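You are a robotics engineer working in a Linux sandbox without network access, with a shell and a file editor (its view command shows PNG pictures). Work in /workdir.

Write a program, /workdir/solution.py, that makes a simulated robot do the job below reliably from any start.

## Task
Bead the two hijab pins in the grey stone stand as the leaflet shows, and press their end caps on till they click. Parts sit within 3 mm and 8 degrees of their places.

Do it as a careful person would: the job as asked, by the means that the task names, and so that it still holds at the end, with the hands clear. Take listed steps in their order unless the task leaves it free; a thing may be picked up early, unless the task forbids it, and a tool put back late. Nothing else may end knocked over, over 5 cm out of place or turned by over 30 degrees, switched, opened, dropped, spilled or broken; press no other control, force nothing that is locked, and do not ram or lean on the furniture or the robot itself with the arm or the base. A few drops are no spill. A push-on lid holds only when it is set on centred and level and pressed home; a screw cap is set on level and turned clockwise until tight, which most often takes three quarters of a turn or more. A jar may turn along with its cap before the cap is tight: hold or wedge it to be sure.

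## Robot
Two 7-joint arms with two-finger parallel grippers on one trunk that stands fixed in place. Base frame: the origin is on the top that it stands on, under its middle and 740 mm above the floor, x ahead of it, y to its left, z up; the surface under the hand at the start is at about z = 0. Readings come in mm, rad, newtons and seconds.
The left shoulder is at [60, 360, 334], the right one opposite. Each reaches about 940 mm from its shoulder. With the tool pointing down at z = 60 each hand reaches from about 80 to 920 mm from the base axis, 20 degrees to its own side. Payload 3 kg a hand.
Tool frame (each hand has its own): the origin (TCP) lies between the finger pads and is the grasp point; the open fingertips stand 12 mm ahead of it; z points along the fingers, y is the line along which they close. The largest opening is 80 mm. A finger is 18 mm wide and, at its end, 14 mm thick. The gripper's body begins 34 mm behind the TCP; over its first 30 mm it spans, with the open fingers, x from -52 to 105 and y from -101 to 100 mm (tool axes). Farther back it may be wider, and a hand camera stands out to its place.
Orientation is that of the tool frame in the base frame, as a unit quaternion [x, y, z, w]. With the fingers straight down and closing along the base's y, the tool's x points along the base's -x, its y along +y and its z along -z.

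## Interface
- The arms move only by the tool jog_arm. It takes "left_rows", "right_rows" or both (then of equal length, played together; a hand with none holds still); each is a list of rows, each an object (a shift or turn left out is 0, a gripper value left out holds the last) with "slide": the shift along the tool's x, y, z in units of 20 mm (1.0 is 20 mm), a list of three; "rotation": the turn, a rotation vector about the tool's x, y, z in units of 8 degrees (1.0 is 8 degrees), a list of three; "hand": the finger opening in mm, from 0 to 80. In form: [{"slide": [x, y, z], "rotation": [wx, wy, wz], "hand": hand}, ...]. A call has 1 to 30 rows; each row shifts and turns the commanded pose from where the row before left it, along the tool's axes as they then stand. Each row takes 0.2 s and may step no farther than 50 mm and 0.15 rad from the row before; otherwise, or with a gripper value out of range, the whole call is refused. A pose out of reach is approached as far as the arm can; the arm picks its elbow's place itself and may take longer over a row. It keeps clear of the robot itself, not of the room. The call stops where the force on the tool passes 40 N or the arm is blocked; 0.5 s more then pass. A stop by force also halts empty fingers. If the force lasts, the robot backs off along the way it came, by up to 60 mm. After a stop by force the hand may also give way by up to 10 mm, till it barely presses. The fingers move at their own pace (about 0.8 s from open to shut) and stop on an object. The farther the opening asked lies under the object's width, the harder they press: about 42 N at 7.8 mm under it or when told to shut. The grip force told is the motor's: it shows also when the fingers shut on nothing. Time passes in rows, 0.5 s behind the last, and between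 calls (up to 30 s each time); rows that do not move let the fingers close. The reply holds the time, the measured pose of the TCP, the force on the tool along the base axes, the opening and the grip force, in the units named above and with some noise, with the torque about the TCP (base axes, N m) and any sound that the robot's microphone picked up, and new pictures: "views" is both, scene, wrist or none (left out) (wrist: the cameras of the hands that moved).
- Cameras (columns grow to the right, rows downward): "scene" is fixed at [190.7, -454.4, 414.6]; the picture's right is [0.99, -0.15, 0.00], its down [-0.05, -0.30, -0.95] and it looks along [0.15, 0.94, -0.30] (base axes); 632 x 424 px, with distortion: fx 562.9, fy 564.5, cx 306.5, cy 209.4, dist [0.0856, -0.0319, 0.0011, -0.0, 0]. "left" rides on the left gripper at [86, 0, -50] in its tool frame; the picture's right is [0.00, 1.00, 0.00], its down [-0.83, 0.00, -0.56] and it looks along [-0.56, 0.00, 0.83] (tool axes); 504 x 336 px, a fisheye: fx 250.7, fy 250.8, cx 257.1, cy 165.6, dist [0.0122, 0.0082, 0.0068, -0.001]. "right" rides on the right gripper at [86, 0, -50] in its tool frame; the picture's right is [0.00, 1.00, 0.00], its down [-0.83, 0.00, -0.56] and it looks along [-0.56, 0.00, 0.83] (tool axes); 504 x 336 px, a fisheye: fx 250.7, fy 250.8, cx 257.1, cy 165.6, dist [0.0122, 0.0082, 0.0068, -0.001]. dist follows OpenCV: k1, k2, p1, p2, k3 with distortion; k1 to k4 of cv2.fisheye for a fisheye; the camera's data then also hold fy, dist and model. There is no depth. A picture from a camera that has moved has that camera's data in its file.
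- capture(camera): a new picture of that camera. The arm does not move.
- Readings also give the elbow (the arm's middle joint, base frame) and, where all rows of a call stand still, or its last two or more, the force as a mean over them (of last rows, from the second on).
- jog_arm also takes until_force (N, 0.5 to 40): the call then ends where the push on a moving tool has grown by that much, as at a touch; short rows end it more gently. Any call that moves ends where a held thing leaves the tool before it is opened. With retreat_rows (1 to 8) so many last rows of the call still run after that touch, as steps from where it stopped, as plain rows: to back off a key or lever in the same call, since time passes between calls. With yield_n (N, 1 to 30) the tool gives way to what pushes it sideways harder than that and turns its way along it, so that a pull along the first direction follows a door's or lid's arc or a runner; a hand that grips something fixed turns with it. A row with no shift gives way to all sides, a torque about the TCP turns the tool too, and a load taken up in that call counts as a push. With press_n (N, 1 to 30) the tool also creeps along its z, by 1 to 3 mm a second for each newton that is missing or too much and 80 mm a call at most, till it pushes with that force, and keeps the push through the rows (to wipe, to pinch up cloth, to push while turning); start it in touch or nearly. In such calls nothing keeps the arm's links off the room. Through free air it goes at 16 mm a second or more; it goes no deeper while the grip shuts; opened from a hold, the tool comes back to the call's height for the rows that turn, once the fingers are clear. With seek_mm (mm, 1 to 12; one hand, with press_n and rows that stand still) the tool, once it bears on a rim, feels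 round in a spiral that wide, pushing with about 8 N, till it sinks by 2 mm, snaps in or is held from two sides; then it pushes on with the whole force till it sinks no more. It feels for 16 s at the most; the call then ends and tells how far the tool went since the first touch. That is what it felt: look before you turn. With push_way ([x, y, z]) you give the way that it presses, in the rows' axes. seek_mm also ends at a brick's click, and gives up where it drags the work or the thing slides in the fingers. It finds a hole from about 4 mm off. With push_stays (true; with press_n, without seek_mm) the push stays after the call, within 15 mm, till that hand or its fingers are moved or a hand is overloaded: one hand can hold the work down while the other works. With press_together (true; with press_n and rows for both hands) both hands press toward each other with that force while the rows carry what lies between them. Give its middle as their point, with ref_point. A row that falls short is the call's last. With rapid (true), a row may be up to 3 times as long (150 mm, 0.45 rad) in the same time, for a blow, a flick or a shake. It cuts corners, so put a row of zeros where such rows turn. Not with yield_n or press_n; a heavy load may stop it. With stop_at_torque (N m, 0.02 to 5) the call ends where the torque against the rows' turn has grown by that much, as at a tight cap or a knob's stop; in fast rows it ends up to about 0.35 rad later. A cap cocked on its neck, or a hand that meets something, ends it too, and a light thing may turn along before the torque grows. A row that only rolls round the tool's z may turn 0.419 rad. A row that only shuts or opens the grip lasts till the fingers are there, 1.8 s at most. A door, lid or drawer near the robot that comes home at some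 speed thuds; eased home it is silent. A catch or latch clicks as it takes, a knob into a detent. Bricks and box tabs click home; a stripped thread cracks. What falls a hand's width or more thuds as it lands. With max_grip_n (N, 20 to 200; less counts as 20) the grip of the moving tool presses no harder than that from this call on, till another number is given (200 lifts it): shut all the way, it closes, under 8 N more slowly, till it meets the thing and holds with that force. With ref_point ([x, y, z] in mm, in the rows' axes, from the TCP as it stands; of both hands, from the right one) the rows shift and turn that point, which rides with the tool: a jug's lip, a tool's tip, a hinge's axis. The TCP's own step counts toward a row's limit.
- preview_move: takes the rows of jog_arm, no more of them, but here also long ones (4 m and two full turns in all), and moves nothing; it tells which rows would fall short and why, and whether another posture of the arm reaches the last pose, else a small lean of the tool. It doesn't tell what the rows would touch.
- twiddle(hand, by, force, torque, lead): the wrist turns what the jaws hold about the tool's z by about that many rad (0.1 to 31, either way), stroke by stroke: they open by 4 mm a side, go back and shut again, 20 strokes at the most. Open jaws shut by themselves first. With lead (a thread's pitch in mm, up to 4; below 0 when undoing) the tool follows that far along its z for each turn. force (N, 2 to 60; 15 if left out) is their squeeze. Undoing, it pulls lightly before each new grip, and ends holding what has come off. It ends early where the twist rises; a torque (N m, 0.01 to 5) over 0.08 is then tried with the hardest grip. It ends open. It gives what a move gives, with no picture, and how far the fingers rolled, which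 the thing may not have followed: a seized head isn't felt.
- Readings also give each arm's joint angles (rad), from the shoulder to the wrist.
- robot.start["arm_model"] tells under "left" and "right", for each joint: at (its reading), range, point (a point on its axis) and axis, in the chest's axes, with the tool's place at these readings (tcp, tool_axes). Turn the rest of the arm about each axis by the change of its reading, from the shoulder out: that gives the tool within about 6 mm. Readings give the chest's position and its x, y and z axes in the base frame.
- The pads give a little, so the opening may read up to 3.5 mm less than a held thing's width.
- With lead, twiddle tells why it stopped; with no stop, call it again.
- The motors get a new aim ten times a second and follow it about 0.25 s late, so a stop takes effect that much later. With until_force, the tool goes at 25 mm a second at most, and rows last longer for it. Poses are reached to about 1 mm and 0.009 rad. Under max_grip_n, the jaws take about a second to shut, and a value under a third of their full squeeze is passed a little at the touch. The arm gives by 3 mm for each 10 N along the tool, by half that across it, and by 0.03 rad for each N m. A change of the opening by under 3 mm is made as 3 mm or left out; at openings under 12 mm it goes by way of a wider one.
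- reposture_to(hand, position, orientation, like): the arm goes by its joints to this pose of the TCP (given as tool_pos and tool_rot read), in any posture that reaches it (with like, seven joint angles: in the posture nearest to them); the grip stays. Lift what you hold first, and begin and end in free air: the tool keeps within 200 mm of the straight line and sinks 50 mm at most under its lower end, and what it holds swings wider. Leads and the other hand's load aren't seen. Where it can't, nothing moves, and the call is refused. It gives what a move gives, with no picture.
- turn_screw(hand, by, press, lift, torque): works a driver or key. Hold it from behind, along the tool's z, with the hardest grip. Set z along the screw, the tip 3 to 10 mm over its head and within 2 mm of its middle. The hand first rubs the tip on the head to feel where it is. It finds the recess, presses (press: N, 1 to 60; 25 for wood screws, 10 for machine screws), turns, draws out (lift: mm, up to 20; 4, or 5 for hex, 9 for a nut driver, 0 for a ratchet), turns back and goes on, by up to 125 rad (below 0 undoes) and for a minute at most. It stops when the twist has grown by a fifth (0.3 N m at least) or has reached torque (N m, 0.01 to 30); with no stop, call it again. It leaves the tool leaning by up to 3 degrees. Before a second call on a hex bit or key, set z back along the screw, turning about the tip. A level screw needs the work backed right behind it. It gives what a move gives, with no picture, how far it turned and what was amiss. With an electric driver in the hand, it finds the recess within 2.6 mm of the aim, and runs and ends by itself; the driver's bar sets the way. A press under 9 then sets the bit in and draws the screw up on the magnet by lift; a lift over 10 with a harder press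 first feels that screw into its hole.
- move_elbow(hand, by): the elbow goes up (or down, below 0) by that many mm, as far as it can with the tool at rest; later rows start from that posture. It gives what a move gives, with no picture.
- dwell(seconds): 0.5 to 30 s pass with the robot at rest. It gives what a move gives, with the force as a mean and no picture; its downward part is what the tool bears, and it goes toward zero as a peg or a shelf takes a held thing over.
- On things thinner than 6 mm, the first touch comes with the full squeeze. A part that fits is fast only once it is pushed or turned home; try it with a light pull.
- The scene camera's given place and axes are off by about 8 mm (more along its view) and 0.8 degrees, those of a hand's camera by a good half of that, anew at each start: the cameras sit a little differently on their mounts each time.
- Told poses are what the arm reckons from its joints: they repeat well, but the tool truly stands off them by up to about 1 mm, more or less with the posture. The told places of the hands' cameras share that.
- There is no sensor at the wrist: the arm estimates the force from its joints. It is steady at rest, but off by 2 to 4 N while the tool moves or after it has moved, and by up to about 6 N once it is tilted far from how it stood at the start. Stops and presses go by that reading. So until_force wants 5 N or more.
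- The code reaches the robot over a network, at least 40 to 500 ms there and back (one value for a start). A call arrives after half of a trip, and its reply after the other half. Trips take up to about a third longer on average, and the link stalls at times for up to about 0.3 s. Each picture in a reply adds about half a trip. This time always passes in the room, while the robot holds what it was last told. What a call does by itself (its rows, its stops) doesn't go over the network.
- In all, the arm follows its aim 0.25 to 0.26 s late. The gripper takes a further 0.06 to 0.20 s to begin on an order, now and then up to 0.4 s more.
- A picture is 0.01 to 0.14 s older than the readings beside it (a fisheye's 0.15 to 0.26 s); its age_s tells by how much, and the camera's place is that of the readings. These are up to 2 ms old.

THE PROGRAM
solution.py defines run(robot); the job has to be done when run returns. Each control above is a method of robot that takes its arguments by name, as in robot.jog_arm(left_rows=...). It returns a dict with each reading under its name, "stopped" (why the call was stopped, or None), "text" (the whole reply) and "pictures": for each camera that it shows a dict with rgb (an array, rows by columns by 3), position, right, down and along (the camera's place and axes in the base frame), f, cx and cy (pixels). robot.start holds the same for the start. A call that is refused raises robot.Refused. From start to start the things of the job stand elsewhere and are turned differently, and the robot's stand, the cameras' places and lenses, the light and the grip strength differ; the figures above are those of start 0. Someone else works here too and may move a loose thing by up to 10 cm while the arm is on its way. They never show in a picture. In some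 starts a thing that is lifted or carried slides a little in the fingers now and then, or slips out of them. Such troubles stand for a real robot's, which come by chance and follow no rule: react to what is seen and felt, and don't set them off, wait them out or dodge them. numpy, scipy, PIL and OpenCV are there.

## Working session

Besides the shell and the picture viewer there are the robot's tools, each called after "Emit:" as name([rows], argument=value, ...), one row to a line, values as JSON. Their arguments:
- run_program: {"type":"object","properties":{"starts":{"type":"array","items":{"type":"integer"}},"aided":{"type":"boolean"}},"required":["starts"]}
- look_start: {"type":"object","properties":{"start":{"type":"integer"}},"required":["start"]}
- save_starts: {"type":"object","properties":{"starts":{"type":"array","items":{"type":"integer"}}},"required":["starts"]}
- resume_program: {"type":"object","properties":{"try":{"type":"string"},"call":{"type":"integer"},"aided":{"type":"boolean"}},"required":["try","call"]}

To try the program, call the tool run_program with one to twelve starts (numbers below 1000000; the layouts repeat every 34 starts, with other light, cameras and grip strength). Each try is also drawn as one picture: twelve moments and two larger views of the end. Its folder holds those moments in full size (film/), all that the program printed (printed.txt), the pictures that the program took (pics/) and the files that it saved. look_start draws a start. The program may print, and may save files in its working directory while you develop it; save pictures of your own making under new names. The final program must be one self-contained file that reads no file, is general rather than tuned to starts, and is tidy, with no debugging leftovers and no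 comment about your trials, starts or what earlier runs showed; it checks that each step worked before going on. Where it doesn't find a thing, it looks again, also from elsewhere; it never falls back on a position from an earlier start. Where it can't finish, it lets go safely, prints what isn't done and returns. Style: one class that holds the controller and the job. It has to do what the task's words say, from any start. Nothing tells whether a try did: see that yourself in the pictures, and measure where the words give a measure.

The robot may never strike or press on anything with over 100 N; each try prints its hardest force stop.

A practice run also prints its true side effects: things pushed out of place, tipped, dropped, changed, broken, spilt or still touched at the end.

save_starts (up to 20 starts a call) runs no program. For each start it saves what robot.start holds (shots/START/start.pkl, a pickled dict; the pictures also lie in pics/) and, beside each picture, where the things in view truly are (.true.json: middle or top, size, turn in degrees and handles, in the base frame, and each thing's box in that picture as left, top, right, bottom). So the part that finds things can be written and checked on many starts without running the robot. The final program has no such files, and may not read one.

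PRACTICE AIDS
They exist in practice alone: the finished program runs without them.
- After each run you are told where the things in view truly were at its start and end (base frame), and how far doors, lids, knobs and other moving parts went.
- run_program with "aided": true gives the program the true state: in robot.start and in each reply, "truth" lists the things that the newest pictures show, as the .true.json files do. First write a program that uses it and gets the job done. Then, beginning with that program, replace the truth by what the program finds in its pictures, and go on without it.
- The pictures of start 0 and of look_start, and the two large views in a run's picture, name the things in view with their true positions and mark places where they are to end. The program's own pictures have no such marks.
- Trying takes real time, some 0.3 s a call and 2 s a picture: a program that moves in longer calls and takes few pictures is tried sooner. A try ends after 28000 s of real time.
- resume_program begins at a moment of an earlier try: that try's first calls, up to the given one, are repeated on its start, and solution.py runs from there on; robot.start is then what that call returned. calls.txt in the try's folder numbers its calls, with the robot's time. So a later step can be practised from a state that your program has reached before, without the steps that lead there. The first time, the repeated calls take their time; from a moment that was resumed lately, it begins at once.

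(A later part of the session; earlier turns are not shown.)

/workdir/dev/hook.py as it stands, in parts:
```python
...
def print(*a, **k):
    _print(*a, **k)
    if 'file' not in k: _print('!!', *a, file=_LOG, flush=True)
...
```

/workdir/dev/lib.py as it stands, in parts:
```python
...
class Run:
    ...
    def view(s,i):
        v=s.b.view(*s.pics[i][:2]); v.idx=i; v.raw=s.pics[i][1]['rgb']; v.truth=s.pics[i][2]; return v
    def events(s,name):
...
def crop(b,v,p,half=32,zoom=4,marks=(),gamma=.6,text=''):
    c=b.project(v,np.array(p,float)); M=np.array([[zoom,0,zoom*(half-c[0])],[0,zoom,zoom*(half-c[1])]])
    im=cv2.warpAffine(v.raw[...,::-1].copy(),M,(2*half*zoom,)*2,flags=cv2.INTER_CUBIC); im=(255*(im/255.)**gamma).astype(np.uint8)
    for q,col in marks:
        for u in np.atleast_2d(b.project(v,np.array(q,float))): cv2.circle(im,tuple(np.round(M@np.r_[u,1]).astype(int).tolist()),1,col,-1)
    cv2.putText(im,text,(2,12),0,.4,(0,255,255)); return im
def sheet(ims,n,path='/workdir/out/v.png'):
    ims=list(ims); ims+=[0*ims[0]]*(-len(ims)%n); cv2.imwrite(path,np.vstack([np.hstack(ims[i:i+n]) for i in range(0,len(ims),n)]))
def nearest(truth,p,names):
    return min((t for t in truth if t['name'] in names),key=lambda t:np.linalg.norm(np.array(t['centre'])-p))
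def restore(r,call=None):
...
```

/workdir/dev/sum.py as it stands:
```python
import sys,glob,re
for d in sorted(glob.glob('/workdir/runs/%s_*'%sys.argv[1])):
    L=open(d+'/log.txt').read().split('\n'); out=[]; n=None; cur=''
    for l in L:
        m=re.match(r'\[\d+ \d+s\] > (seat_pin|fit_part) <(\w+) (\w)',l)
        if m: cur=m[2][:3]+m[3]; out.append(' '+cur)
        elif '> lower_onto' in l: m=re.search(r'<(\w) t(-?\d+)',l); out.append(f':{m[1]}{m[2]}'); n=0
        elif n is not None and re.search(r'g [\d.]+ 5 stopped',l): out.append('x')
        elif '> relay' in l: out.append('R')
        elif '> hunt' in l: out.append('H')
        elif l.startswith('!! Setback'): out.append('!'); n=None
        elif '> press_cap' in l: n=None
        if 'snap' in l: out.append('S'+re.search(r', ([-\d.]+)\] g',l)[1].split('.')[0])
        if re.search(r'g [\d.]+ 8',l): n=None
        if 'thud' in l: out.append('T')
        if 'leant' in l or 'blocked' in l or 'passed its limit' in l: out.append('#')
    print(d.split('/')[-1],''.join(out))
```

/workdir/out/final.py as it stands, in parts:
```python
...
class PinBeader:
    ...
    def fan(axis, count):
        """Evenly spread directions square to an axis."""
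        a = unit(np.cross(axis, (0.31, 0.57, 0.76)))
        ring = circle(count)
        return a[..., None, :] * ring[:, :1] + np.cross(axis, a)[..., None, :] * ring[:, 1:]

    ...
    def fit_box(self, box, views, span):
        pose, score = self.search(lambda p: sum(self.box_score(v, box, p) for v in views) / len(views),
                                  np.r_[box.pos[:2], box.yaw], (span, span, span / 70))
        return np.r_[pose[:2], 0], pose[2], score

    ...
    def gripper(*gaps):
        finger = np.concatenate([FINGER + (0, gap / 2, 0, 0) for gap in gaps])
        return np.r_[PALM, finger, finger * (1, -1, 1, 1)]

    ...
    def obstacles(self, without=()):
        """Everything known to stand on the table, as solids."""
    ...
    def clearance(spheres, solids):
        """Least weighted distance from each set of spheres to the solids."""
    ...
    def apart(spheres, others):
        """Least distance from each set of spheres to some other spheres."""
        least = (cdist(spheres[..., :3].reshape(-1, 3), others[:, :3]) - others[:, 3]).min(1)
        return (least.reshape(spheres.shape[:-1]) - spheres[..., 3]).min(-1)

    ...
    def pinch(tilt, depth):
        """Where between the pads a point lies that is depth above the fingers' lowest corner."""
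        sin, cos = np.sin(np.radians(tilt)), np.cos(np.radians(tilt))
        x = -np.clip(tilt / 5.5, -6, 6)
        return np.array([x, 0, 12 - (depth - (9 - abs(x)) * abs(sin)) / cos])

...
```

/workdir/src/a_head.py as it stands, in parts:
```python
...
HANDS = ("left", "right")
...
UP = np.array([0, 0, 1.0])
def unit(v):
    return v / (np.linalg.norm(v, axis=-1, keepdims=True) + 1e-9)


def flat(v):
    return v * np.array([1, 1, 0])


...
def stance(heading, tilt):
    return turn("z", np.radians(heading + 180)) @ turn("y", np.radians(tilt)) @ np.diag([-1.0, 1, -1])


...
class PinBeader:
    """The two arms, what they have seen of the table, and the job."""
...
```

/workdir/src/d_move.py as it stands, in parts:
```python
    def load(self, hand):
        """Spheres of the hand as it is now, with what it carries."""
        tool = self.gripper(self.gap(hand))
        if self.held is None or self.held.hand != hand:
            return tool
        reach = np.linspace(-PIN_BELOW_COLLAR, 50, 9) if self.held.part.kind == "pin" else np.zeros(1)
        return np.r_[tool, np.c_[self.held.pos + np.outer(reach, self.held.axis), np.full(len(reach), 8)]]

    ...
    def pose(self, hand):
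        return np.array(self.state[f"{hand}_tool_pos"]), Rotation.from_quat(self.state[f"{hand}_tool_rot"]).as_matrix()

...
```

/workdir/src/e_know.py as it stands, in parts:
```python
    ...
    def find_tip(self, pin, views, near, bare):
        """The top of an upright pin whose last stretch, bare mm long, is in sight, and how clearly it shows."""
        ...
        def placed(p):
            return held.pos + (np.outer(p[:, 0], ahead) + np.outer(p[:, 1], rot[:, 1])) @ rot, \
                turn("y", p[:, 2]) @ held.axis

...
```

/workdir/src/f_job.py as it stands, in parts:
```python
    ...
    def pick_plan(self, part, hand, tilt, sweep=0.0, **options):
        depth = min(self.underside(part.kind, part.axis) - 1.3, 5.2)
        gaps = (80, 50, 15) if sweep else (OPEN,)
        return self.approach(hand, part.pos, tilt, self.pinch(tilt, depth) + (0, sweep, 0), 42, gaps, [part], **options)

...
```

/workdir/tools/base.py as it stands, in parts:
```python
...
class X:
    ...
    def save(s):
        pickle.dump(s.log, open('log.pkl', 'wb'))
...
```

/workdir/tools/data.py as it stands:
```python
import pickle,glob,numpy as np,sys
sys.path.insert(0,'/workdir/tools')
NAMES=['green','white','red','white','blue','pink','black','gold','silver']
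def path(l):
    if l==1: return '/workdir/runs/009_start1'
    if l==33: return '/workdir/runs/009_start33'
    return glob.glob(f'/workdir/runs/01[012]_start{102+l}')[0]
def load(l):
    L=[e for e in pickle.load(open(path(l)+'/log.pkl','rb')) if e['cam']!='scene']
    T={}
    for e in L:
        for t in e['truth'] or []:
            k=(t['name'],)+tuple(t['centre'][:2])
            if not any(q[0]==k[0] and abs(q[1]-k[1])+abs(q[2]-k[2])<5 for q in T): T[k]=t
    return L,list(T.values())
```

```bash
cd /workdir; cat > /tmp/a.py <<'E'
import sys; sys.path.insert(0,'dev')
from lib import *
r=Run('023_start8'); print(len(r.pics))
sheet([r.view(i).raw[...,::-1] for i in range(len(r.pics)-4,len(r.pics))],2)
b=restore(r)
vs=[r.view(i) for i in (len(r.pics)-2,len(r.pics)-1)]
b.mount=r.mount
print(b.fit_box(b.stand,vs,4), b.stand)
E
OMP_NUM_THREADS=1 python3 /tmp/a.py
```

```text
18
(array([214.2 , 333.53,   0.  ]), np.float64(4.955638991185837), 0.2924234867095947) namespace(size=(110, 55, 52), pitch=56, ring=11, hue=(0.04, 0.01), yaw=np.float64(4.954728523696715), pos=array([214.07, 332.84,   0.  ]), score=0.7747683251897494)
```

View /workdir/out/v.png

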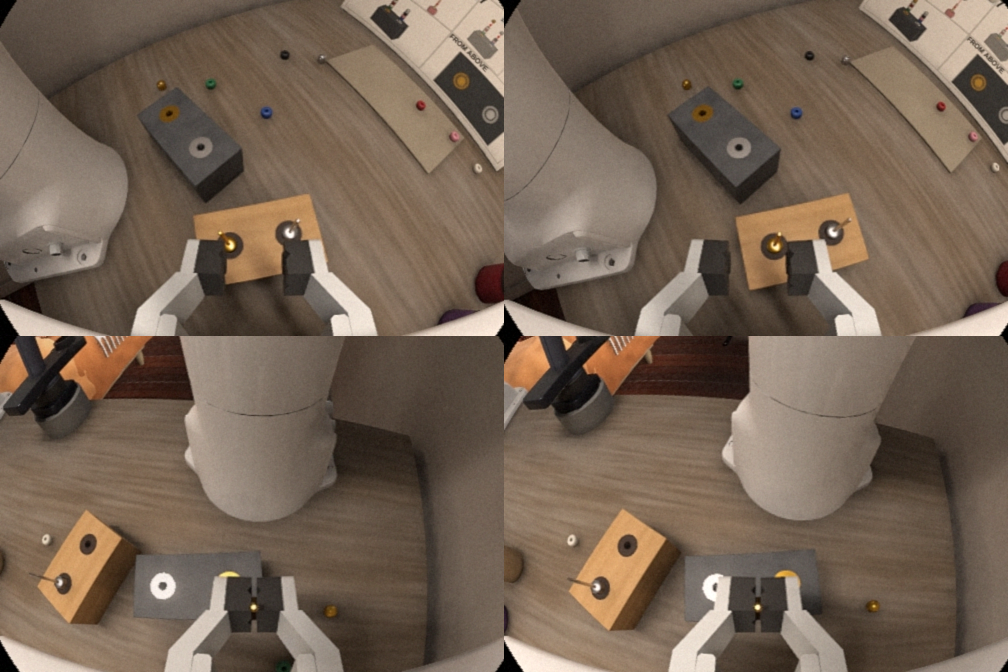

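```bash
cd /workdir; cat > /tmp/a.py <<'E'
import sys; sys.path.insert(0,'dev')
from lib import *
r=Run('023_start6'); b=restore(r)
p=b.parts[3]; p.pos=np.array([325.5,151.5,5])
print(b.obstacles()[:,[0,1,2,3,4,5,15,16]].round(0))
for hand in HANDS:
  for tilt in (-27,-20,-10,0,10,25,35,45,50):
    pl=b.pick_plan(p,hand,tilt)
    depth=3.7; hold=b.pinch(tilt,depth); H=np.arange(0,360,10.); rots=stance(H,tilt); sp=b.placed(b.gripper(24),p.pos-rots@hold,rots)
    room=b.clearance(sp,b.obstacles([p]))
    print(hand,tilt,pl and (pl.heading,round(pl.cost,1)),room.max().round(1),H[room.argmax()])
sheet([r.view(i).raw[...,::-1] for i in range(len(r.pics)-2,len(r.pics))],2)
E
OMP_NUM_THREADS=1 python3 /tmp/a.py
```

```text
[[ 400.    0.  -50. 2000. 2000.   50.    0.   12.]
 [ 400. 1197.    0. 2000.  500. 2000.    0.    1.]
 [ 752.  410.   77.  100.  218.  180.    0.    1.]
 [1303.    0.    0.  500. 2000. 2000.    0.    1.]
 [ 358. -401.    0.   80.  500.   95.   27.    1.]
 [ 738. -411.    0.  300.  500.   70.    0.    1.]
 [ 800. -411.    0.  200.  500.  270.    0.    1.]
 [ 488.  389.    0.  110.   58.    5.    1.   12.]
 [ 226.  424.   26.   56.   28.   27.    0.    1.]
 [ 288.  264.   25.   51.   31.   26.    0.    1.]
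 [ 243.  402.   57.    0.    0.   58.    8.    1.]
 [ 208.  446.   52.    0.    0.   53.    8.    1.]
 [ 242.  401.   66.    0.    0.    7.    9.    1.]
 [ 326.  152.    5.    0.    0.    7.    9.    1.]
 [ 323.  342.    5.    0.    0.    7.    9.    1.]
 [ 504.  428.   10.    0.    0.    7.    9.    1.]
 [ 450.  567.    5.    0.    0.    7.    9.    1.]
 [ 225.  568.    5.    0.    0.    7.    9.    1.]
 [ 503.  294.   10.    0.    0.    7.    9.    1.]
 [ 316.  440.    7.    0.    0.    7.    9.    1.]
 [ 397.  474.    7.    0.    0.    7.    9.    1.]]
left -27 None -11.7 70.0
left -20 None -16.7 70.0
left -10 None -18.9 90.0
left 0 None -27.8 90.0
left 10 None -21.5 260.0
left 25 None -8.7 260.0
left 35 None -1.8 300.0
left 45 None -8.2 250.0
left 50 None -13.5 260.0
right -27 None -11.7 70.0
right -20 None -16.7 70.0
right -10 None -18.9 90.0
right 0 None -27.8 90.0
right 10 None -21.5 260.0
right 25 None -8.7 260.0
right 35 None -1.8 300.0
right 45 None -8.2 250.0
right 50 None -13.5 260.0
```

View /workdir/out/v.png

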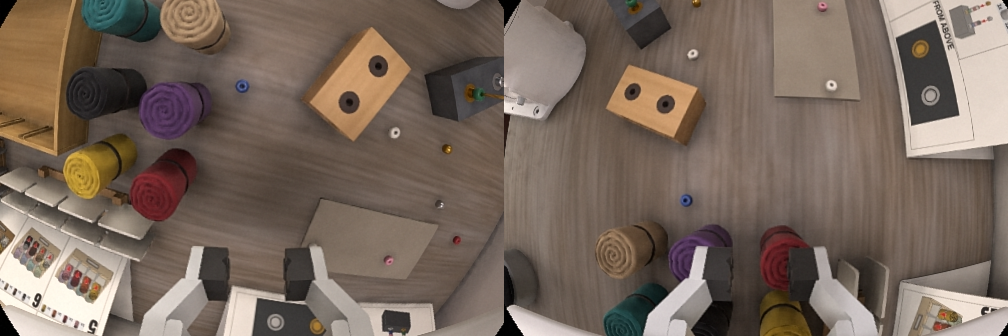

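```bash
cd /workdir; python3 dev/sum.py 022; python3 dev/sum.py 023; grep -h in_hand runs/02[23]_*/log.txt | sed -E 's/.*-> \(\[([^]]*)\].*\] ([0-9.]+)\) was \[([^]]*)\].*/\1 | \2 | \3/' | awk '{printf "%s/%s ", $2,$5} END {print ""}'
```

```text
022_start2  golp:r25 silp:r25 greb:r35 blub:r15 whib:l35 pinb:l35 redb:l45 blab:l35 whib:r25 golc:r25S13! golcR! golcR! golcR! golcR!
022_start3  golp:r35 silp:r25 greb:r25 blub:r25 whib:r35 pinb:r25 redb:r35 blab:l35 whib:r35 golc:r35S9! golcR! golcR! golcR! golcR!
022_start4  golp:r25 silp:r60x greb:l35 blub:r45xxxx whib:r25 pinb:l45 redb:l35 blabR:l45 whibH:l35 golcR! golcR:l35xS10 silc:r25S8! silcR! silcR! silcR! silcR!
022_start5  golp:r25 silp! silp:r0x! silp:r0 greb:l35 blub:r25 whib:r25 pinb:r15 redbR:l35 blab:r25 whib:r25 golc:l35xxxS9 silc:r25S9
023_start0  golp:l45x silp:l35x greb:l35xx blub:l35 whib:l35 pinbR! pinbR! pinbR! pinbR! pinbR! pinbR! pinbR!
023_start1  golp:r25 silp:r25x greb:r25 blub:r25 whib:r35 pinb:r25 redbH:r35 blab:r35 whib:r25 golc:r35xS15 silc:l25xS8
023_start10  golp:r25 silp:r15x greb:l35 blub:r35 whib:l25 pinb! pinb:r15 redb:l25 blab:l45 whib:l25 golcR! golcR! golcR:l25S9 silcH:l25xS8
023_start12  golp:r25 silp:l25x greb:l25 blub:l35 whib:r25 pinb:l35 redb:r25 blab:l25 whib:l35 golc:l35xS9 silc:l35xS10
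023_start13  golp:r25x silp:r25xxx greb:r25 blub:l35xxxxxxxx whib:l25x pinbR! pinb:l35 redbR! redbR! redbR! redbR! redbR! redbR! redbR!
023_start15  golp:r15x silp:r25xxxxxx greb:r35 blub:r35 whib:r25 pinb:r25 redbH:r25 blab:r25 whib:l25 golc:l35S10 silc:l25xS7
023_start6  golp:r25 silp:l45x greb:l35 blubHR! blubR! blubR! blubR! blubR! blubR! blubR!
023_start7  golp:l35x silp:l25x greb:l35 blub:l25 whib:l25 pinb:l45 redb:l25 blab:l25 whib:l25 golcR:l25S9 silc:l25S9
023_start8  golp
023_start9  golp:r25x silp! silp! silp! silp! silp! silp! silp!
in_hand/-> in_hand/-> in_hand/-> in_hand/-> in_hand/-> in_hand/-> in_hand/-> in_hand/-> in_hand/-> in_hand/-> in_hand/-> in_hand/-> in_hand/-> in_hand/-> in_hand/-> in_hand/-> in_hand/-> in_hand/-> in_hand/-> in_hand/-> in_hand/-> in_hand/-> in_hand/-> in_hand/-> in_hand/-> in_hand/-> in_hand/-> in_hand/-> in_hand/-> in_hand/-> in_hand/-> in_hand/-> in_hand/-> in_hand/-> in_hand/-> in_hand/-> in_hand/-> in_hand/-> in_hand/-> in_hand/-> in_hand/-> in_hand/-> in_hand/-> in_hand/-> in_hand/-> in_hand/-> in_hand/-> in_hand/-> in_hand/-> in_hand/-> in_hand/-> in_hand/-> in_hand/-> in_hand/-> in_hand/-> in_hand/-> in_hand/-> in_hand/-> in_hand/-> in_hand/-> in_hand/-> in_hand/-> in_hand/-> in_hand/-> in_hand/-> in_hand/-> in_hand/-> in_hand/-> in_hand/-> in_hand/-> in_hand/-> in_hand/-> in_hand/-> in_hand/-> in_hand/-> in_hand/-> in_hand/-> in_hand/-> in_hand/-> in_hand/-> in_hand/-> in_hand/-> in_hand/-> in_hand/-> in_hand/-> in_hand/-> in_hand/-> 
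```

```bash
cd /workdir; cat > /tmp/a.py <<'E'
import sys; sys.path.insert(0,'dev')
from lib import *
ims=[]
for name in ('023_start13','023_start15','023_start7','023_start12'):
    r=Run(name); b=r.b
    for call,a,res,truth in list(r.events('in_hand'))[:8]:
        v=a[0][-1]; p,R=b.pose(b.held.hand)
        c=p+R@res[0]; ax=R@res[1]
        ims.append(crop(b,v,c,31,2,[(c+ax*5+2.1*b.fan(ax,6),(0,255,0))],text=f'{b.held.part.colour} {b.held.tilt} {res[0][1]:.1f}'))
sheet(ims,8)
E
OMP_NUM_THREADS=1 python3 /tmp/a.py
```

```text
(no output)
```

View /workdir/out/v.png

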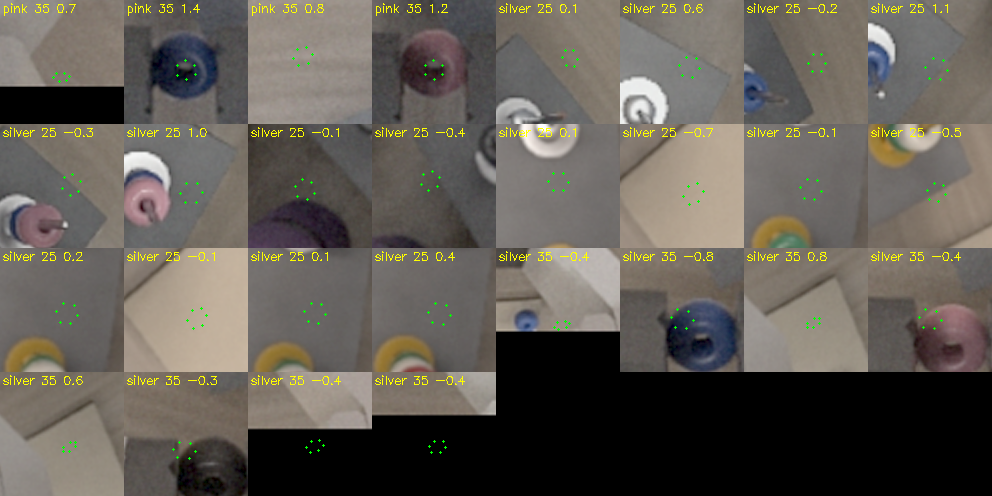

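```bash
cd /workdir; cat > /tmp/a.py <<'E'
import sys; sys.path.insert(0,'dev')
from lib import *
ims=[]
for name in ('023_start13','023_start15','023_start7','023_start12'):
    r=Run(name); b=r.b
    for k,(call,a,res,truth) in enumerate(r.events('in_hand')):
        if k>8: break
        v=a[0][-1]; p,R=b.pose(b.held.hand)
        c=p+R@res[0]; ax=R@res[1]
        ims.append(crop(b,v,c,31,2,[(c+ax*5+2.1*b.fan(ax,6),(0,255,0))],text=f'{b.held.hand[0]} {b.held.tilt} {res[0][1]:.1f} {res[2]:.2f}'))
sheet(ims,8)
E
OMP_NUM_THREADS=1 python3 /tmp/a.py; grep calibrate runs/023_start13/log.txt; sed -n '/fit_part <blue/,/fit_part <white/p' runs/023_start13/log.txt | grep -v '^    \.' | cut -c1-250
```

```text
[35]   calibrate -> None [ 5.75  2.4  -5.72][ 0.03 -0.02 -0.36] [ 3.57 -0.43 -0.  ][0.61 0.16 0.08]
[35]   calibrate -> None [ 5.17  2.41 -6.28][ 0.16 -0.09 -0.33] [2.66 3.42 2.11][-0.   -0.02  0.21]
[35]   calibrate -> None [ 4.19  3.52 -3.89][-0.03 -0.24 -0.32] [1.15 1.92 1.41][ 0.23 -0.07  0.01]
[47]   calibrate -> None [ 4.12  3.96 -4.06][-0.03 -0.27 -0.31] [1.42 4.84 2.08][-0.05 -0.11  0.26]
[174]   calibrate -> None [ 3.69  3.29 -3.99][ 0.05 -0.3  -0.34] [1.44 4.66 2.28][-0.09 -0.08  0.2 ]
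[159 187s] > fit_part <blue bead [323.9 507.8   5. ] >
[159 187s] > pick <blue bead [323.9 507.8   5. ] > <l t35 h90 c0.6 p[324. 508.   5.] y0>
[159 187s] > tune left
[159 187s] > hover <l t30 h135 c0.2 p[334. 292.  52.] y0>
[165 198s] > hover <l t15 h180 c0.1 p[334. 292.  52.] y0>
[168 200s] > hover <l t30 h150 c0.1 p[340. 137.  50.] y0>
[171 204s] > hover <l t15 h195 c0.1 p[340. 137.  50.] y0>
[174]   calibrate -> None [ 3.69  3.29 -3.99][ 0.05 -0.3  -0.34] [1.44 4.66 2.28][-0.09 -0.08  0.2 ]
[174 208s] > hover <l t35 h90 c0.6 p[324. 508.   5.] y0>
[183]   inspect <blue bead [325.3 507.4   5. ] > -> True  TRUE [325.0, 508.0, 5.0] tilt 0
[183 217s] > grasp <blue bead [325.3 507.4   5. ] > <l t35 h90 c0.6 p[324. 508.   5.] y0> [325.31 507.41   5.  ] 15.00
[189 224s] > hover <l t35 h90 c1.2 p[308. 281.  77.] y0>
[197]   confirm_box stand -> <box [334.8 291.6   0. ] 202.7 s0.75> 
[197]   find_tip <silver pin [308.  281.5  52. ] > -> ([308.14 282.5   99.  ] 0.46)  TRUE [309.0, 281.0, 52.0] tilt 0
[197]   in_hand (<v> <v>) -> ([-4.89  1.42  9.64] [ 0.57  0.   -0.82] 0.50)  was [-5.38  0.    9.3 ] [ 0.57  0.   -0.82] world [288.69 264.44 136.41] [-0. -0.  1.] TRUE [287.0, 264.0, 137.0] tilt 0
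[197 233s] > lower_onto <l t35 h90 c1.2 p[308. 281.  77.] y0> [-7.75  1.41 13.74] [308.14 282.5   99.  ] 1.40 7
[251 283s] > fit_part <white bead [293.9 413.7   5. ] >
```

View /workdir/out/v.png

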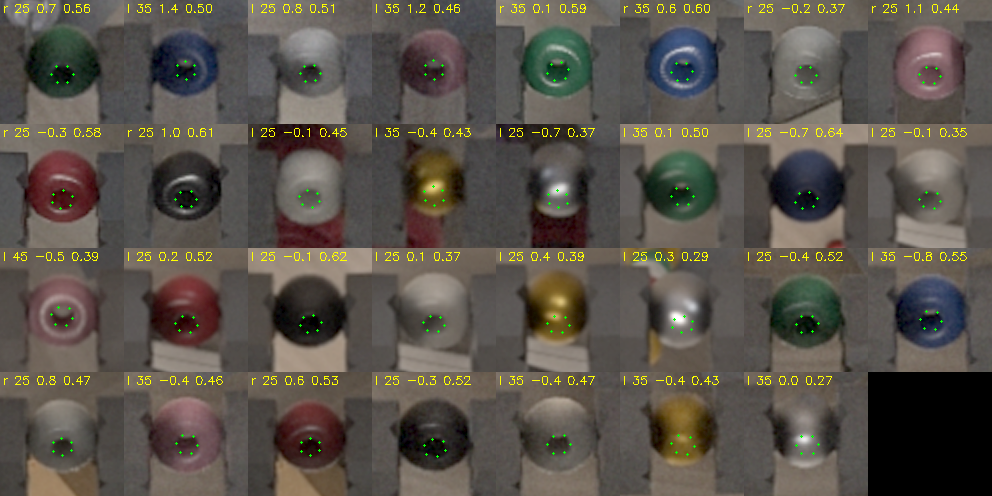

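```bash
cd /workdir; cat > /tmp/a.py <<'E'
import sys; sys.path.insert(0,'dev')
from lib import *
E=[]
for d in sorted(glob.glob('runs/02[23]_*')):
    r=Run(d[5:]); b=r.b
    tips={call:(a,res) for call,a,res,truth in r.events('find_tip')}
    for k,(call,a,res,truth) in enumerate(r.events('in_hand')):
        ta,tres=tips[call]; p,R=b.pose(b.held.hand); c=p+R@res[0]
        try: tb=np.array(nearest(truth,c,('bead','end cap'))['centre']); tp=np.array(nearest(truth,flat(tres[0])+55*UP,('hijab pin',))['centre'])
        except ValueError: continue
        if np.linalg.norm((tp-tres[0])[:2])>5 or np.linalg.norm(tb-c)>5: continue
        F=np.array([unit(flat(R[:,0])),R[:,1]])
        one=[b.find_tip(ta[0],[v],ta[2],ta[3])[0] for v in ta[1]]
        eb=F@(c-tb); e0=F@(p+R@b.held.pos-tb)
        row=[F@(tres[0]-tp)-eb, F@(np.mean(one,0)-tp)-eb, F@(ta[2]-tp)-eb, F@(ta[2]-tp)-e0, F@(tres[0]-tp)-e0,F@(one[0]-one[1]),eb,F@(tres[0]-tp)]
        E.append(np.r_[np.ravel(row),b.held.tilt,b.held.part.kind=='cap',(c-tb)[2]])
E=np.array(E); np.save('out/E.npy',E); print(len(E))
for n,k in zip('joint mean seat seat-blind joint-blind diff bead tip'.split(),range(0,16,2)): print(n,E[:,k:k+2].mean(0),E[:,k:k+2].std(0),abs(E[:,k:k+2]).max(0))
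for t in (15,25,35,45): s=E[:,16]==t; print(t,s.sum(),E[s][:,:6].mean(0),E[s][:,:6].std(0))
s=E[:,17]==1; print('cap',E[s][:,:6].mean(0),E[s][:,:6].std(0)); print(E[:,18].mean(),E[:,18].std())
E
OMP_NUM_THREADS=1 python3 /tmp/a.py
```

```text
87
joint [ 0.08 -0.11] [0.73 0.64] [2.45 2.23]
mean [ 0.37 -0.08] [0.76 0.66] [2.91 2.99]
seat [ 0.1  -0.16] [0.7 0.6] [1.85 1.77]
seat-blind [ 0.69 -0.21] [0.95 0.8 ] [3.55 1.88]
joint-blind [ 0.66 -0.16] [0.92 0.88] [3.33 1.88]
diff [0.09 0.74] [0.95 0.83] [2.66 3.34]
bead [0.14 0.04] [0.9  0.74] [2.55 1.82]
tip [ 0.22 -0.07] [0.83 0.81] [2.11 2.25]
15 3 [0.68 0.4  0.82 0.39 0.96 0.3 ] [0.69 0.12 0.44 0.13 0.46 0.06]
25 41 [-0.02  0.01  0.35  0.04 -0.01 -0.06] [0.68 0.58 0.71 0.55 0.66 0.55]
35 37 [ 0.15 -0.33  0.38 -0.28  0.15 -0.28] [0.79 0.64 0.82 0.75 0.74 0.68]
45 6 [ 0.05  0.2   0.21  0.1   0.16 -0.34] [0.53 0.74 0.67 0.41 0.37 0.25]
cap [ 0.62 -0.15  0.76 -0.08  0.53 -0.23] [0.66 0.61 0.74 0.54 0.63 0.69]
-0.1122588867619696 0.3896668316605015
```

```bash
cd /workdir; cat dev/feas.py; cat dev/t_survey.py | head -30; python3 -c "
import numpy as np
E=np.load('out/E.npy'); m=(E[:,0:2]+E[:,4:6])/2; print(m.std(0),abs(m).max(0))"
```

```text
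import sys,time; sys.path[:0]=['/workdir/tools']
from data import load
exec(open('/workdir/src/a_head.py').read()+open('/workdir/src/c_plan.py').read()+'''
    @staticmethod
    def fan(axis,n):
        a=unit(np.cross(axis,(.31,.57,.76))); b=np.cross(axis,a); c=circle(n)
        return a[...,None,:]*c[:,:1]+b[...,None,:]*c[:,1:]
    def joints(s,h): return s.parked(h)
''')
def world(l):
    L,T=load(l); s=PinBeader(); s.barred=[]; g=lambda n:[t for t in T if t['name']==n]
    row=max(t['centre'][1] for t in g('rolled hijab')); edge=row+575
    lf=max(g('leaflet'),key=lambda t:t['centre'][1]); R=turn('z',np.radians(lf['yaw']+90)); foot=flat(np.array(lf['centre']))-R[:,0]*96.5
    F=R@turn('y',np.radians(90-LEAFLET_SLOPE)); bd=g('bead board')[0]
    s.room=[solid((400,0,-50),(2000,2000,50),weight=12),solid((400,edge+WALL_GAP+500,0),(2000,500,2000)),solid(foot+F@(100,0,150),(100,213,200),F),
      solid((foot[0]+193+500,0,0),(500,2000,2000)),solid((foot[0]+190,row-510,0),(200,500,265)),solid((500,row-510,0),(300,500,70)),
      solid(flat(np.array(bd['centre'])),(110,57.5,5),turn('z',np.radians(bd['yaw'])),weight=12)]
    xs=[t['centre'][0] for t in g('rolled hijab')]
    s.room+=[solid((x,y,0),(0,0,94),radius=27) for x in set(xs) for y in (row,row-80)]
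    mk=lambda t,K:SimpleNamespace(pos=flat(np.array(t['centre'])),yaw=np.radians(t['yaw']),**K)
    s.stand=mk(g('pin stand')[0],STAND); s.block=mk(g('wooden block')[0],BLOCK)
    s.parts=[SimpleNamespace(kind='pin',colour='gold' if t['size'][2]>100 else 'silver',pos=flat(np.array(t['centre']))+50*UP,axis=UP) for t in g('hijab pin')]
    s.parts+=[SimpleNamespace(kind=t['name'][-4:].strip(),pos=np.array(t['centre']),axis=UP,colour='') for t in T if t['name'] in('bead','end cap')]
    return s
if __name__=='__main__':
  TS=(-15,0,15,25,35,45,60)
  f=lambda a:'  -' if a is None else '%3d'%min(a.cost*10,99)
  for l in range(int(sys.argv[1]),34,2):
    s=world(l); t0=time.time(); out=[]
    seat={c:s.stand.pos+turn('z',s.stand.yaw)@(k,0,52) for c,k in(('gold',-28),('silver',28))}
    for p in sorted(s.parts[:2],key=lambda p:p.colour):
        ok={}
        for h in HANDS:
          for t in TS:
            z=PIN_LENGTH[p.colour]-47-19; a=s.approach(h,p.pos+z*UP,t,np.zeros(3),62,24,[p]); b=a and s.approach(h,seat[p.colour]+z*UP,t,np.zeros(3),66,24,[p])
            if b: ok[h[0]+str(t)]=round(a.cost+b.cost,1)
        out.append(' '.join(f'{k}:{v}' for k,v in sorted(ok.items(),key=lambda k:k[1])[:2])+f'({len(ok)})'); p.pos=seat[p.colour]
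    TH={}
    for h in HANDS:
        for t in TS:
            r=[s.approach(h,p.pos+(PIN_LENGTH[p.colour]-47-22)*UP,t,s.pinch(t,3.8),50,24,[p]) for p in s.parts[:2]]
            if all(r): TH[h,t]=max(a.cost for a in r)
    o=[]
    for p in s.parts[2:]:
        c={}
        for h in HANDS:
            for t in TS:
                a=s.approach(h,p.pos,t,s.pinch(t,3.8),40,24,[p])
                if a: c[h,t]=a.cost
        d=[(c[k]+TH[k],k) for k in c if k in TH and 15<=k[1]<=45]
        o.append('%s%d:%.1f'%(min(d)[1][0][0],min(d)[1][1],min(d)[0]) if d else f"RELAY{[k[0][0]+str(k[1]) for k in c]}{p.pos}")
    print(l,'|',' | '.join(out),'| T',' '.join(f'{k[0][0]}{k[1]}:{v:.1f}' for k,v in sorted(TH.items(),key=lambda k:k[1]) if 15<=k[1]<=45)[:31],'|',' '.join(x for x in o if x[0]=='R' or float(x.split(':')[1])>2.2),round(time.time()-t0),flush=True)
import sys,time,pickle; sys.path[:0]=['/workdir/tools','/workdir/dev']
from data import load; import build
exec(build.source()); np.set_printoptions(precision=1,suppress=True,linewidth=200)
OUT={}
for l in range(int(sys.argv[1]),34,2):
    L,T=load(l); s=PinBeader.__new__(PinBeader); s.mount={h:np.zeros(6) for h in HANDS}; s.gain={h:1 for h in HANDS}; s.dbg=[]; t0=time.time()
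    g=lambda n:[t for t in T if t['name']==n]
    vs=[s.view(e['cam'],e['pic']) for e in L]; s.balance(vs)
    hits=[h for v in vs for h in s.discs(v,7,7,1.6,True)]
    for reach in (13,6):
        s.marks=[m for m in s.gather(hits,vs,7,reach) if len(m.sightings)>3]; s.calibrate()
    s.find_room(vs); edge,foot,sl,near,far,row=s.dbg[-1]
    RO=np.array([t['centre'] for t in g('rolled hijab')]); lf=max(g('leaflet'),key=lambda t:t['centre'][1]); tf=flat(np.array(lf['centre']))-turn('z',np.radians(lf['yaw']+90))[:,0]*96.5
    tr=[np.linalg.norm(RO[:,:2]-p[:2],axis=1).min()<8 or p[1]<RO[:,1].max()-60 for p,_,_ in s.dbg[:-1]]; sc=np.array([d[1] for d in s.dbg[:-1]]); tr=np.array(tr)
    o=f"{l} edge {edge-RO[:,1].max()-575:.0f} foot {(foot-tf)[:2]} {np.degrees(sl)-lf['yaw']-90:.1f} roll {near-RO[:,0].min():.0f} {far-RO[:,0].max():.0f} {row-RO[:,1].max():.0f} {np.sort(sc[tr])[:2].round(2).tolist()} fp {sc[~tr].max(initial=0):.2f}"
    for sh,n in((STAND,'pin stand'),(BLOCK,'wooden block'),(BOARD,'bead board')):
        b=s.find_box(sh,vs); t=g(n)[0]; o+=f" | {np.linalg.norm((b.pos-t['centre'])[:2]):.1f} {(np.degrees(b.yaw)-t['yaw']+90)%180-90:.1f} s{b.score:.2f}"
        if b.ring:
            gold=(b.pos+turn('z',np.radians(t['yaw']))@(-28,0,0)) if n=='pin stand' else np.array(max(g('hijab pin'),key=lambda t:t['size'][2])['centre'])
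            P=sorted([s.seat(b,m) for m in('gold','silver')],key=lambda p:np.linalg.norm((p-gold)[:2]))
            Y=[s.yellowness(b.views,p,8.5) if n=='pin stand' else s.yellowness(b.views,p+6*UP,3.5) for p in P]; o+=f" y{Y[0]:.2f}/{Y[1]:.2f}"
    print(o,round(time.time()-t0),flush=True)
    OUT[l]=(s.mount,s.gain,[m.pos for m in s.gather(hits,vs,7,6)],s.room)
pickle.dump(OUT,open(f'/workdir/out/s_{sys.argv[1]}.pkl','wb'))
[0.68314742 0.57711836] [1.82074094 2.00033693]
```

```bash
cd /workdir; cat dev/t_self3.py; cat dev/x2.py | head -40; ls runs | sed -n '/01[4-9]_/p;/02[01]_/p' | tr '\n' ' '; tail -30 runs/019_start14/printed.txt | cut -c1-220
```

```text
import sys,pickle,re; sys.path.insert(0,'out')
from final import *
np.set_printoptions(precision=0,suppress=True,linewidth=200)
b=PinBeader(SimpleNamespace(start={}))
D=pickle.load(open('out/self.pkl','rb'))
G=np.r_[np.linspace((60,360,60,101),(60,360,140,101),5),np.linspace((60,360,200,75),(60,360,300,75),4)]
T=np.array([t for t in b.gripper(24) if t[0]<85 and t[3]>0]+[(91,0,-69,23)])
def d(A,B): return (cdist(A[:,:3],B[:,:3])-A[:,3:]-B[:,3]).min()
rows=[]
for hand,p,R,qq,qo in D:
    L=b.body(hand,qq,T)
    rows.append([hand=='right',*p,d(L[-1],G),d(L[5],G),d(L[4],G),d(L[-1],MAST),d(L[5],MAST),d(L[4],MAST),d(L[3],MAST),d(L[2],MAST)])
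rows=np.array(rows)
m=np.abs(rows[:,4])<6; print(m.sum(),len(rows),np.percentile(rows[m,4],[0,10,50,90,100]))
print('wrist vs G where hand limits',np.sort(rows[m,5])[:8],np.sort(rows[m,6])[:8],'mast',np.sort(rows[m,7:],0)[:4])
print(rows[~m][np.argsort(rows[~m][:,4])])

import pickle,re
def run(robot):
    b = PinBeader(robot); out=[]
    b.room=[TABLE, solid((500,0,0),(400,2000,110)), solid((0,1045,0),(2000,500,2000)), solid((1100,0,0),(500,2000,400))]
    f=open('prev.txt','w'); c=np.array([60,360,0.])
    for hand,az,tilt in [('right',-50,55),('right',-50,45),('right',-50,30),('right',-50,0),('right',-20,-25),('left',-40,55),('left',-40,-25)]:
        way=np.array([np.cos(np.radians(az)),np.sin(np.radians(az)),0]); p=c+way*250+190*UP
        plan=b.approach(hand,p,tilt,0*UP,1,headings=[az+180 if tilt>=0 else az])
        if not plan: print(hand,tilt,'no plan',file=f); continue
        try: b.hover(plan)
        except Setback as e: print(e,file=f); continue
        for gap in (80,0):
            b.fingers(hand,gap); pos,R=b.pose(hand); res=[]
            for off in (-110,-90,-70,-50,-25,0,25,50,70,90,110):
                side=np.cross(UP,way); p1=c+way*250+side*off+20*UP
                rows=[{'slide':((p1-pos)@R/20).tolist()}]+[{'slide':(-way*10@R/20).tolist()}]*24
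                t=robot.preview_move(**{hand+'_rows':rows})['text']
                m=re.search(r'\(row (\d+): ([^;]*); short by ([\d.]+)',t)
                if not m: res.append(f'{off}:free'); continue
                r,why,s=int(m[1]),m[2],float(m[3])
                res.append(f"{off}:{250-10*(r-1)+s:.0f}"+('' if 'body' in why else '('+why[:9]+')') if r>1 else f'{off}:--{why[:9]}')
            print(hand,tilt,gap,*res,file=f)
014_start1 015_start1 016_start17 017_start17 018_start17 019_start14 020_start17 021_start17 
```

```bash
cd /workdir; cat runs/021_start17/prev.txt 2>/dev/null; cat runs/020_start17/prev.txt | head -20; cat > /tmp/a.py <<'E'
import sys; sys.path.insert(0,'dev')
from lib import *
b=PinBeader(SimpleNamespace(start={}))
G=np.array([(0,0,z,101) for z in (60,80,100,120,140)]+[(0,0,z,75) for z in (200,240,280)])
res=[]
for sweep,gap in ((0,24),(29,80),(33,80)):
  T=b.gripper(gap); Tk=T[T[:,3]>0]
  for tilt in range(-35,66,5):
   best=(999,)
   for roll in (0,):
    for x in (-7,0,7):
     for depth in (2,5.7):
      sin,cos=np.sin(np.radians(tilt)),np.cos(np.radians(tilt))
      z=12-(depth-(9+x*np.sign(tilt))*abs(sin))/cos
      if z>11 or z<-6: continue
      hold=np.array([x,sweep,z])
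      H=np.arange(0,360,5.); R=stance(H,tilt)
      sp=b.placed(T,np.array([0,0,7.])-R@hold,R)
      if (sp[0,:,2]-sp[0,:,3]).min()<1: continue
      sp=sp[:,T[:,3]>0]
      for r in range(80,170):
        d=b.apart(sp+(r,0,0,0),G)
        if d.max()>0: best=min(best,(r,H[d.argmax()],x,depth,round(z,1))); break
   print(sweep,tilt,best)
E
OMP_NUM_THREADS=1 python3 /tmp/a.py | grep -v 999 | tr -d '(),' | sed 's/np.float64//g' | paste - - -
```

```text
0 -30 123 0.0 7 2 10.8	0 -25 124 0.0 0 5.7 9.9	0 -20 131 0.0 0 5.7 9.2
0 -15 130 0.0 -7 5.7 10.4	0 -10 135 0.0 -7 5.7 9.0	0 -5 141 0.0 -7 5.7 7.7
0 0 147 0.0 -7 5.7 6.3	0 5 154 0.0 -7 2 10.2	0 10 163 135.0 7 5.7 9.0
0 15 158 230.0 7 5.7 10.4	0 20 159 135.0 0 5.7 9.2	0 25 154 135.0 0 5.7 9.9
0 30 149 135.0 0 5.7 10.6	0 35 146 135.0 -7 2 11.0	0 40 142 135.0 -7 5.7 6.2
0 45 135 225.0 -7 5.7 5.9	0 50 128 135.0 -7 5.7 5.5	29 -30 115 335.0 7 2 10.8
29 -25 116 335.0 0 5.7 9.9	29 -20 121 335.0 0 5.7 9.2	29 -15 120 335.0 -7 5.7 10.4
29 -10 125 335.0 -7 5.7 9.0	29 -5 129 335.0 -7 5.7 7.7	29 0 133 335.0 -7 2 10.0
29 5 143 340.0 -7 2 10.2	29 10 139 220.0 7 5.7 9.0	29 15 136 220.0 7 5.7 10.4
29 20 137 220.0 0 5.7 9.2	29 25 132 220.0 0 5.7 9.9	29 30 126 220.0 0 5.7 10.6
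29 35 128 220.0 -7 2 11.0	29 40 123 215.0 -7 5.7 6.2	29 45 116 215.0 -7 5.7 5.9
29 50 112 210.0 -7 5.7 5.5	33 -30 114 335.0 7 2 10.8	33 -25 113 335.0 0 5.7 9.9
33 -20 118 335.0 0 5.7 9.2	33 -15 118 335.0 -7 5.7 10.4	33 -10 122 335.0 -7 5.7 9.0
33 -5 127 335.0 -7 5.7 7.7	33 0 131 335.0 -7 2 10.0	33 5 141 340.0 -7 2 10.2
33 10 138 220.0 7 5.7 9.0	33 15 133 220.0 7 5.7 10.4	33 20 136 220.0 0 5.7 9.2
33 25 131 220.0 0 5.7 9.9	33 30 126 220.0 0 5.7 10.6	33 35 124 215.0 -7 2 11.0
33 40 120 215.0 -7 5.7 6.2	33 45 113 215.0 -7 5.7 5.9	33 50 110 210.0 -7 5.7 5.5cat: runs/020_start17/prev.txt: No such file or directory
```

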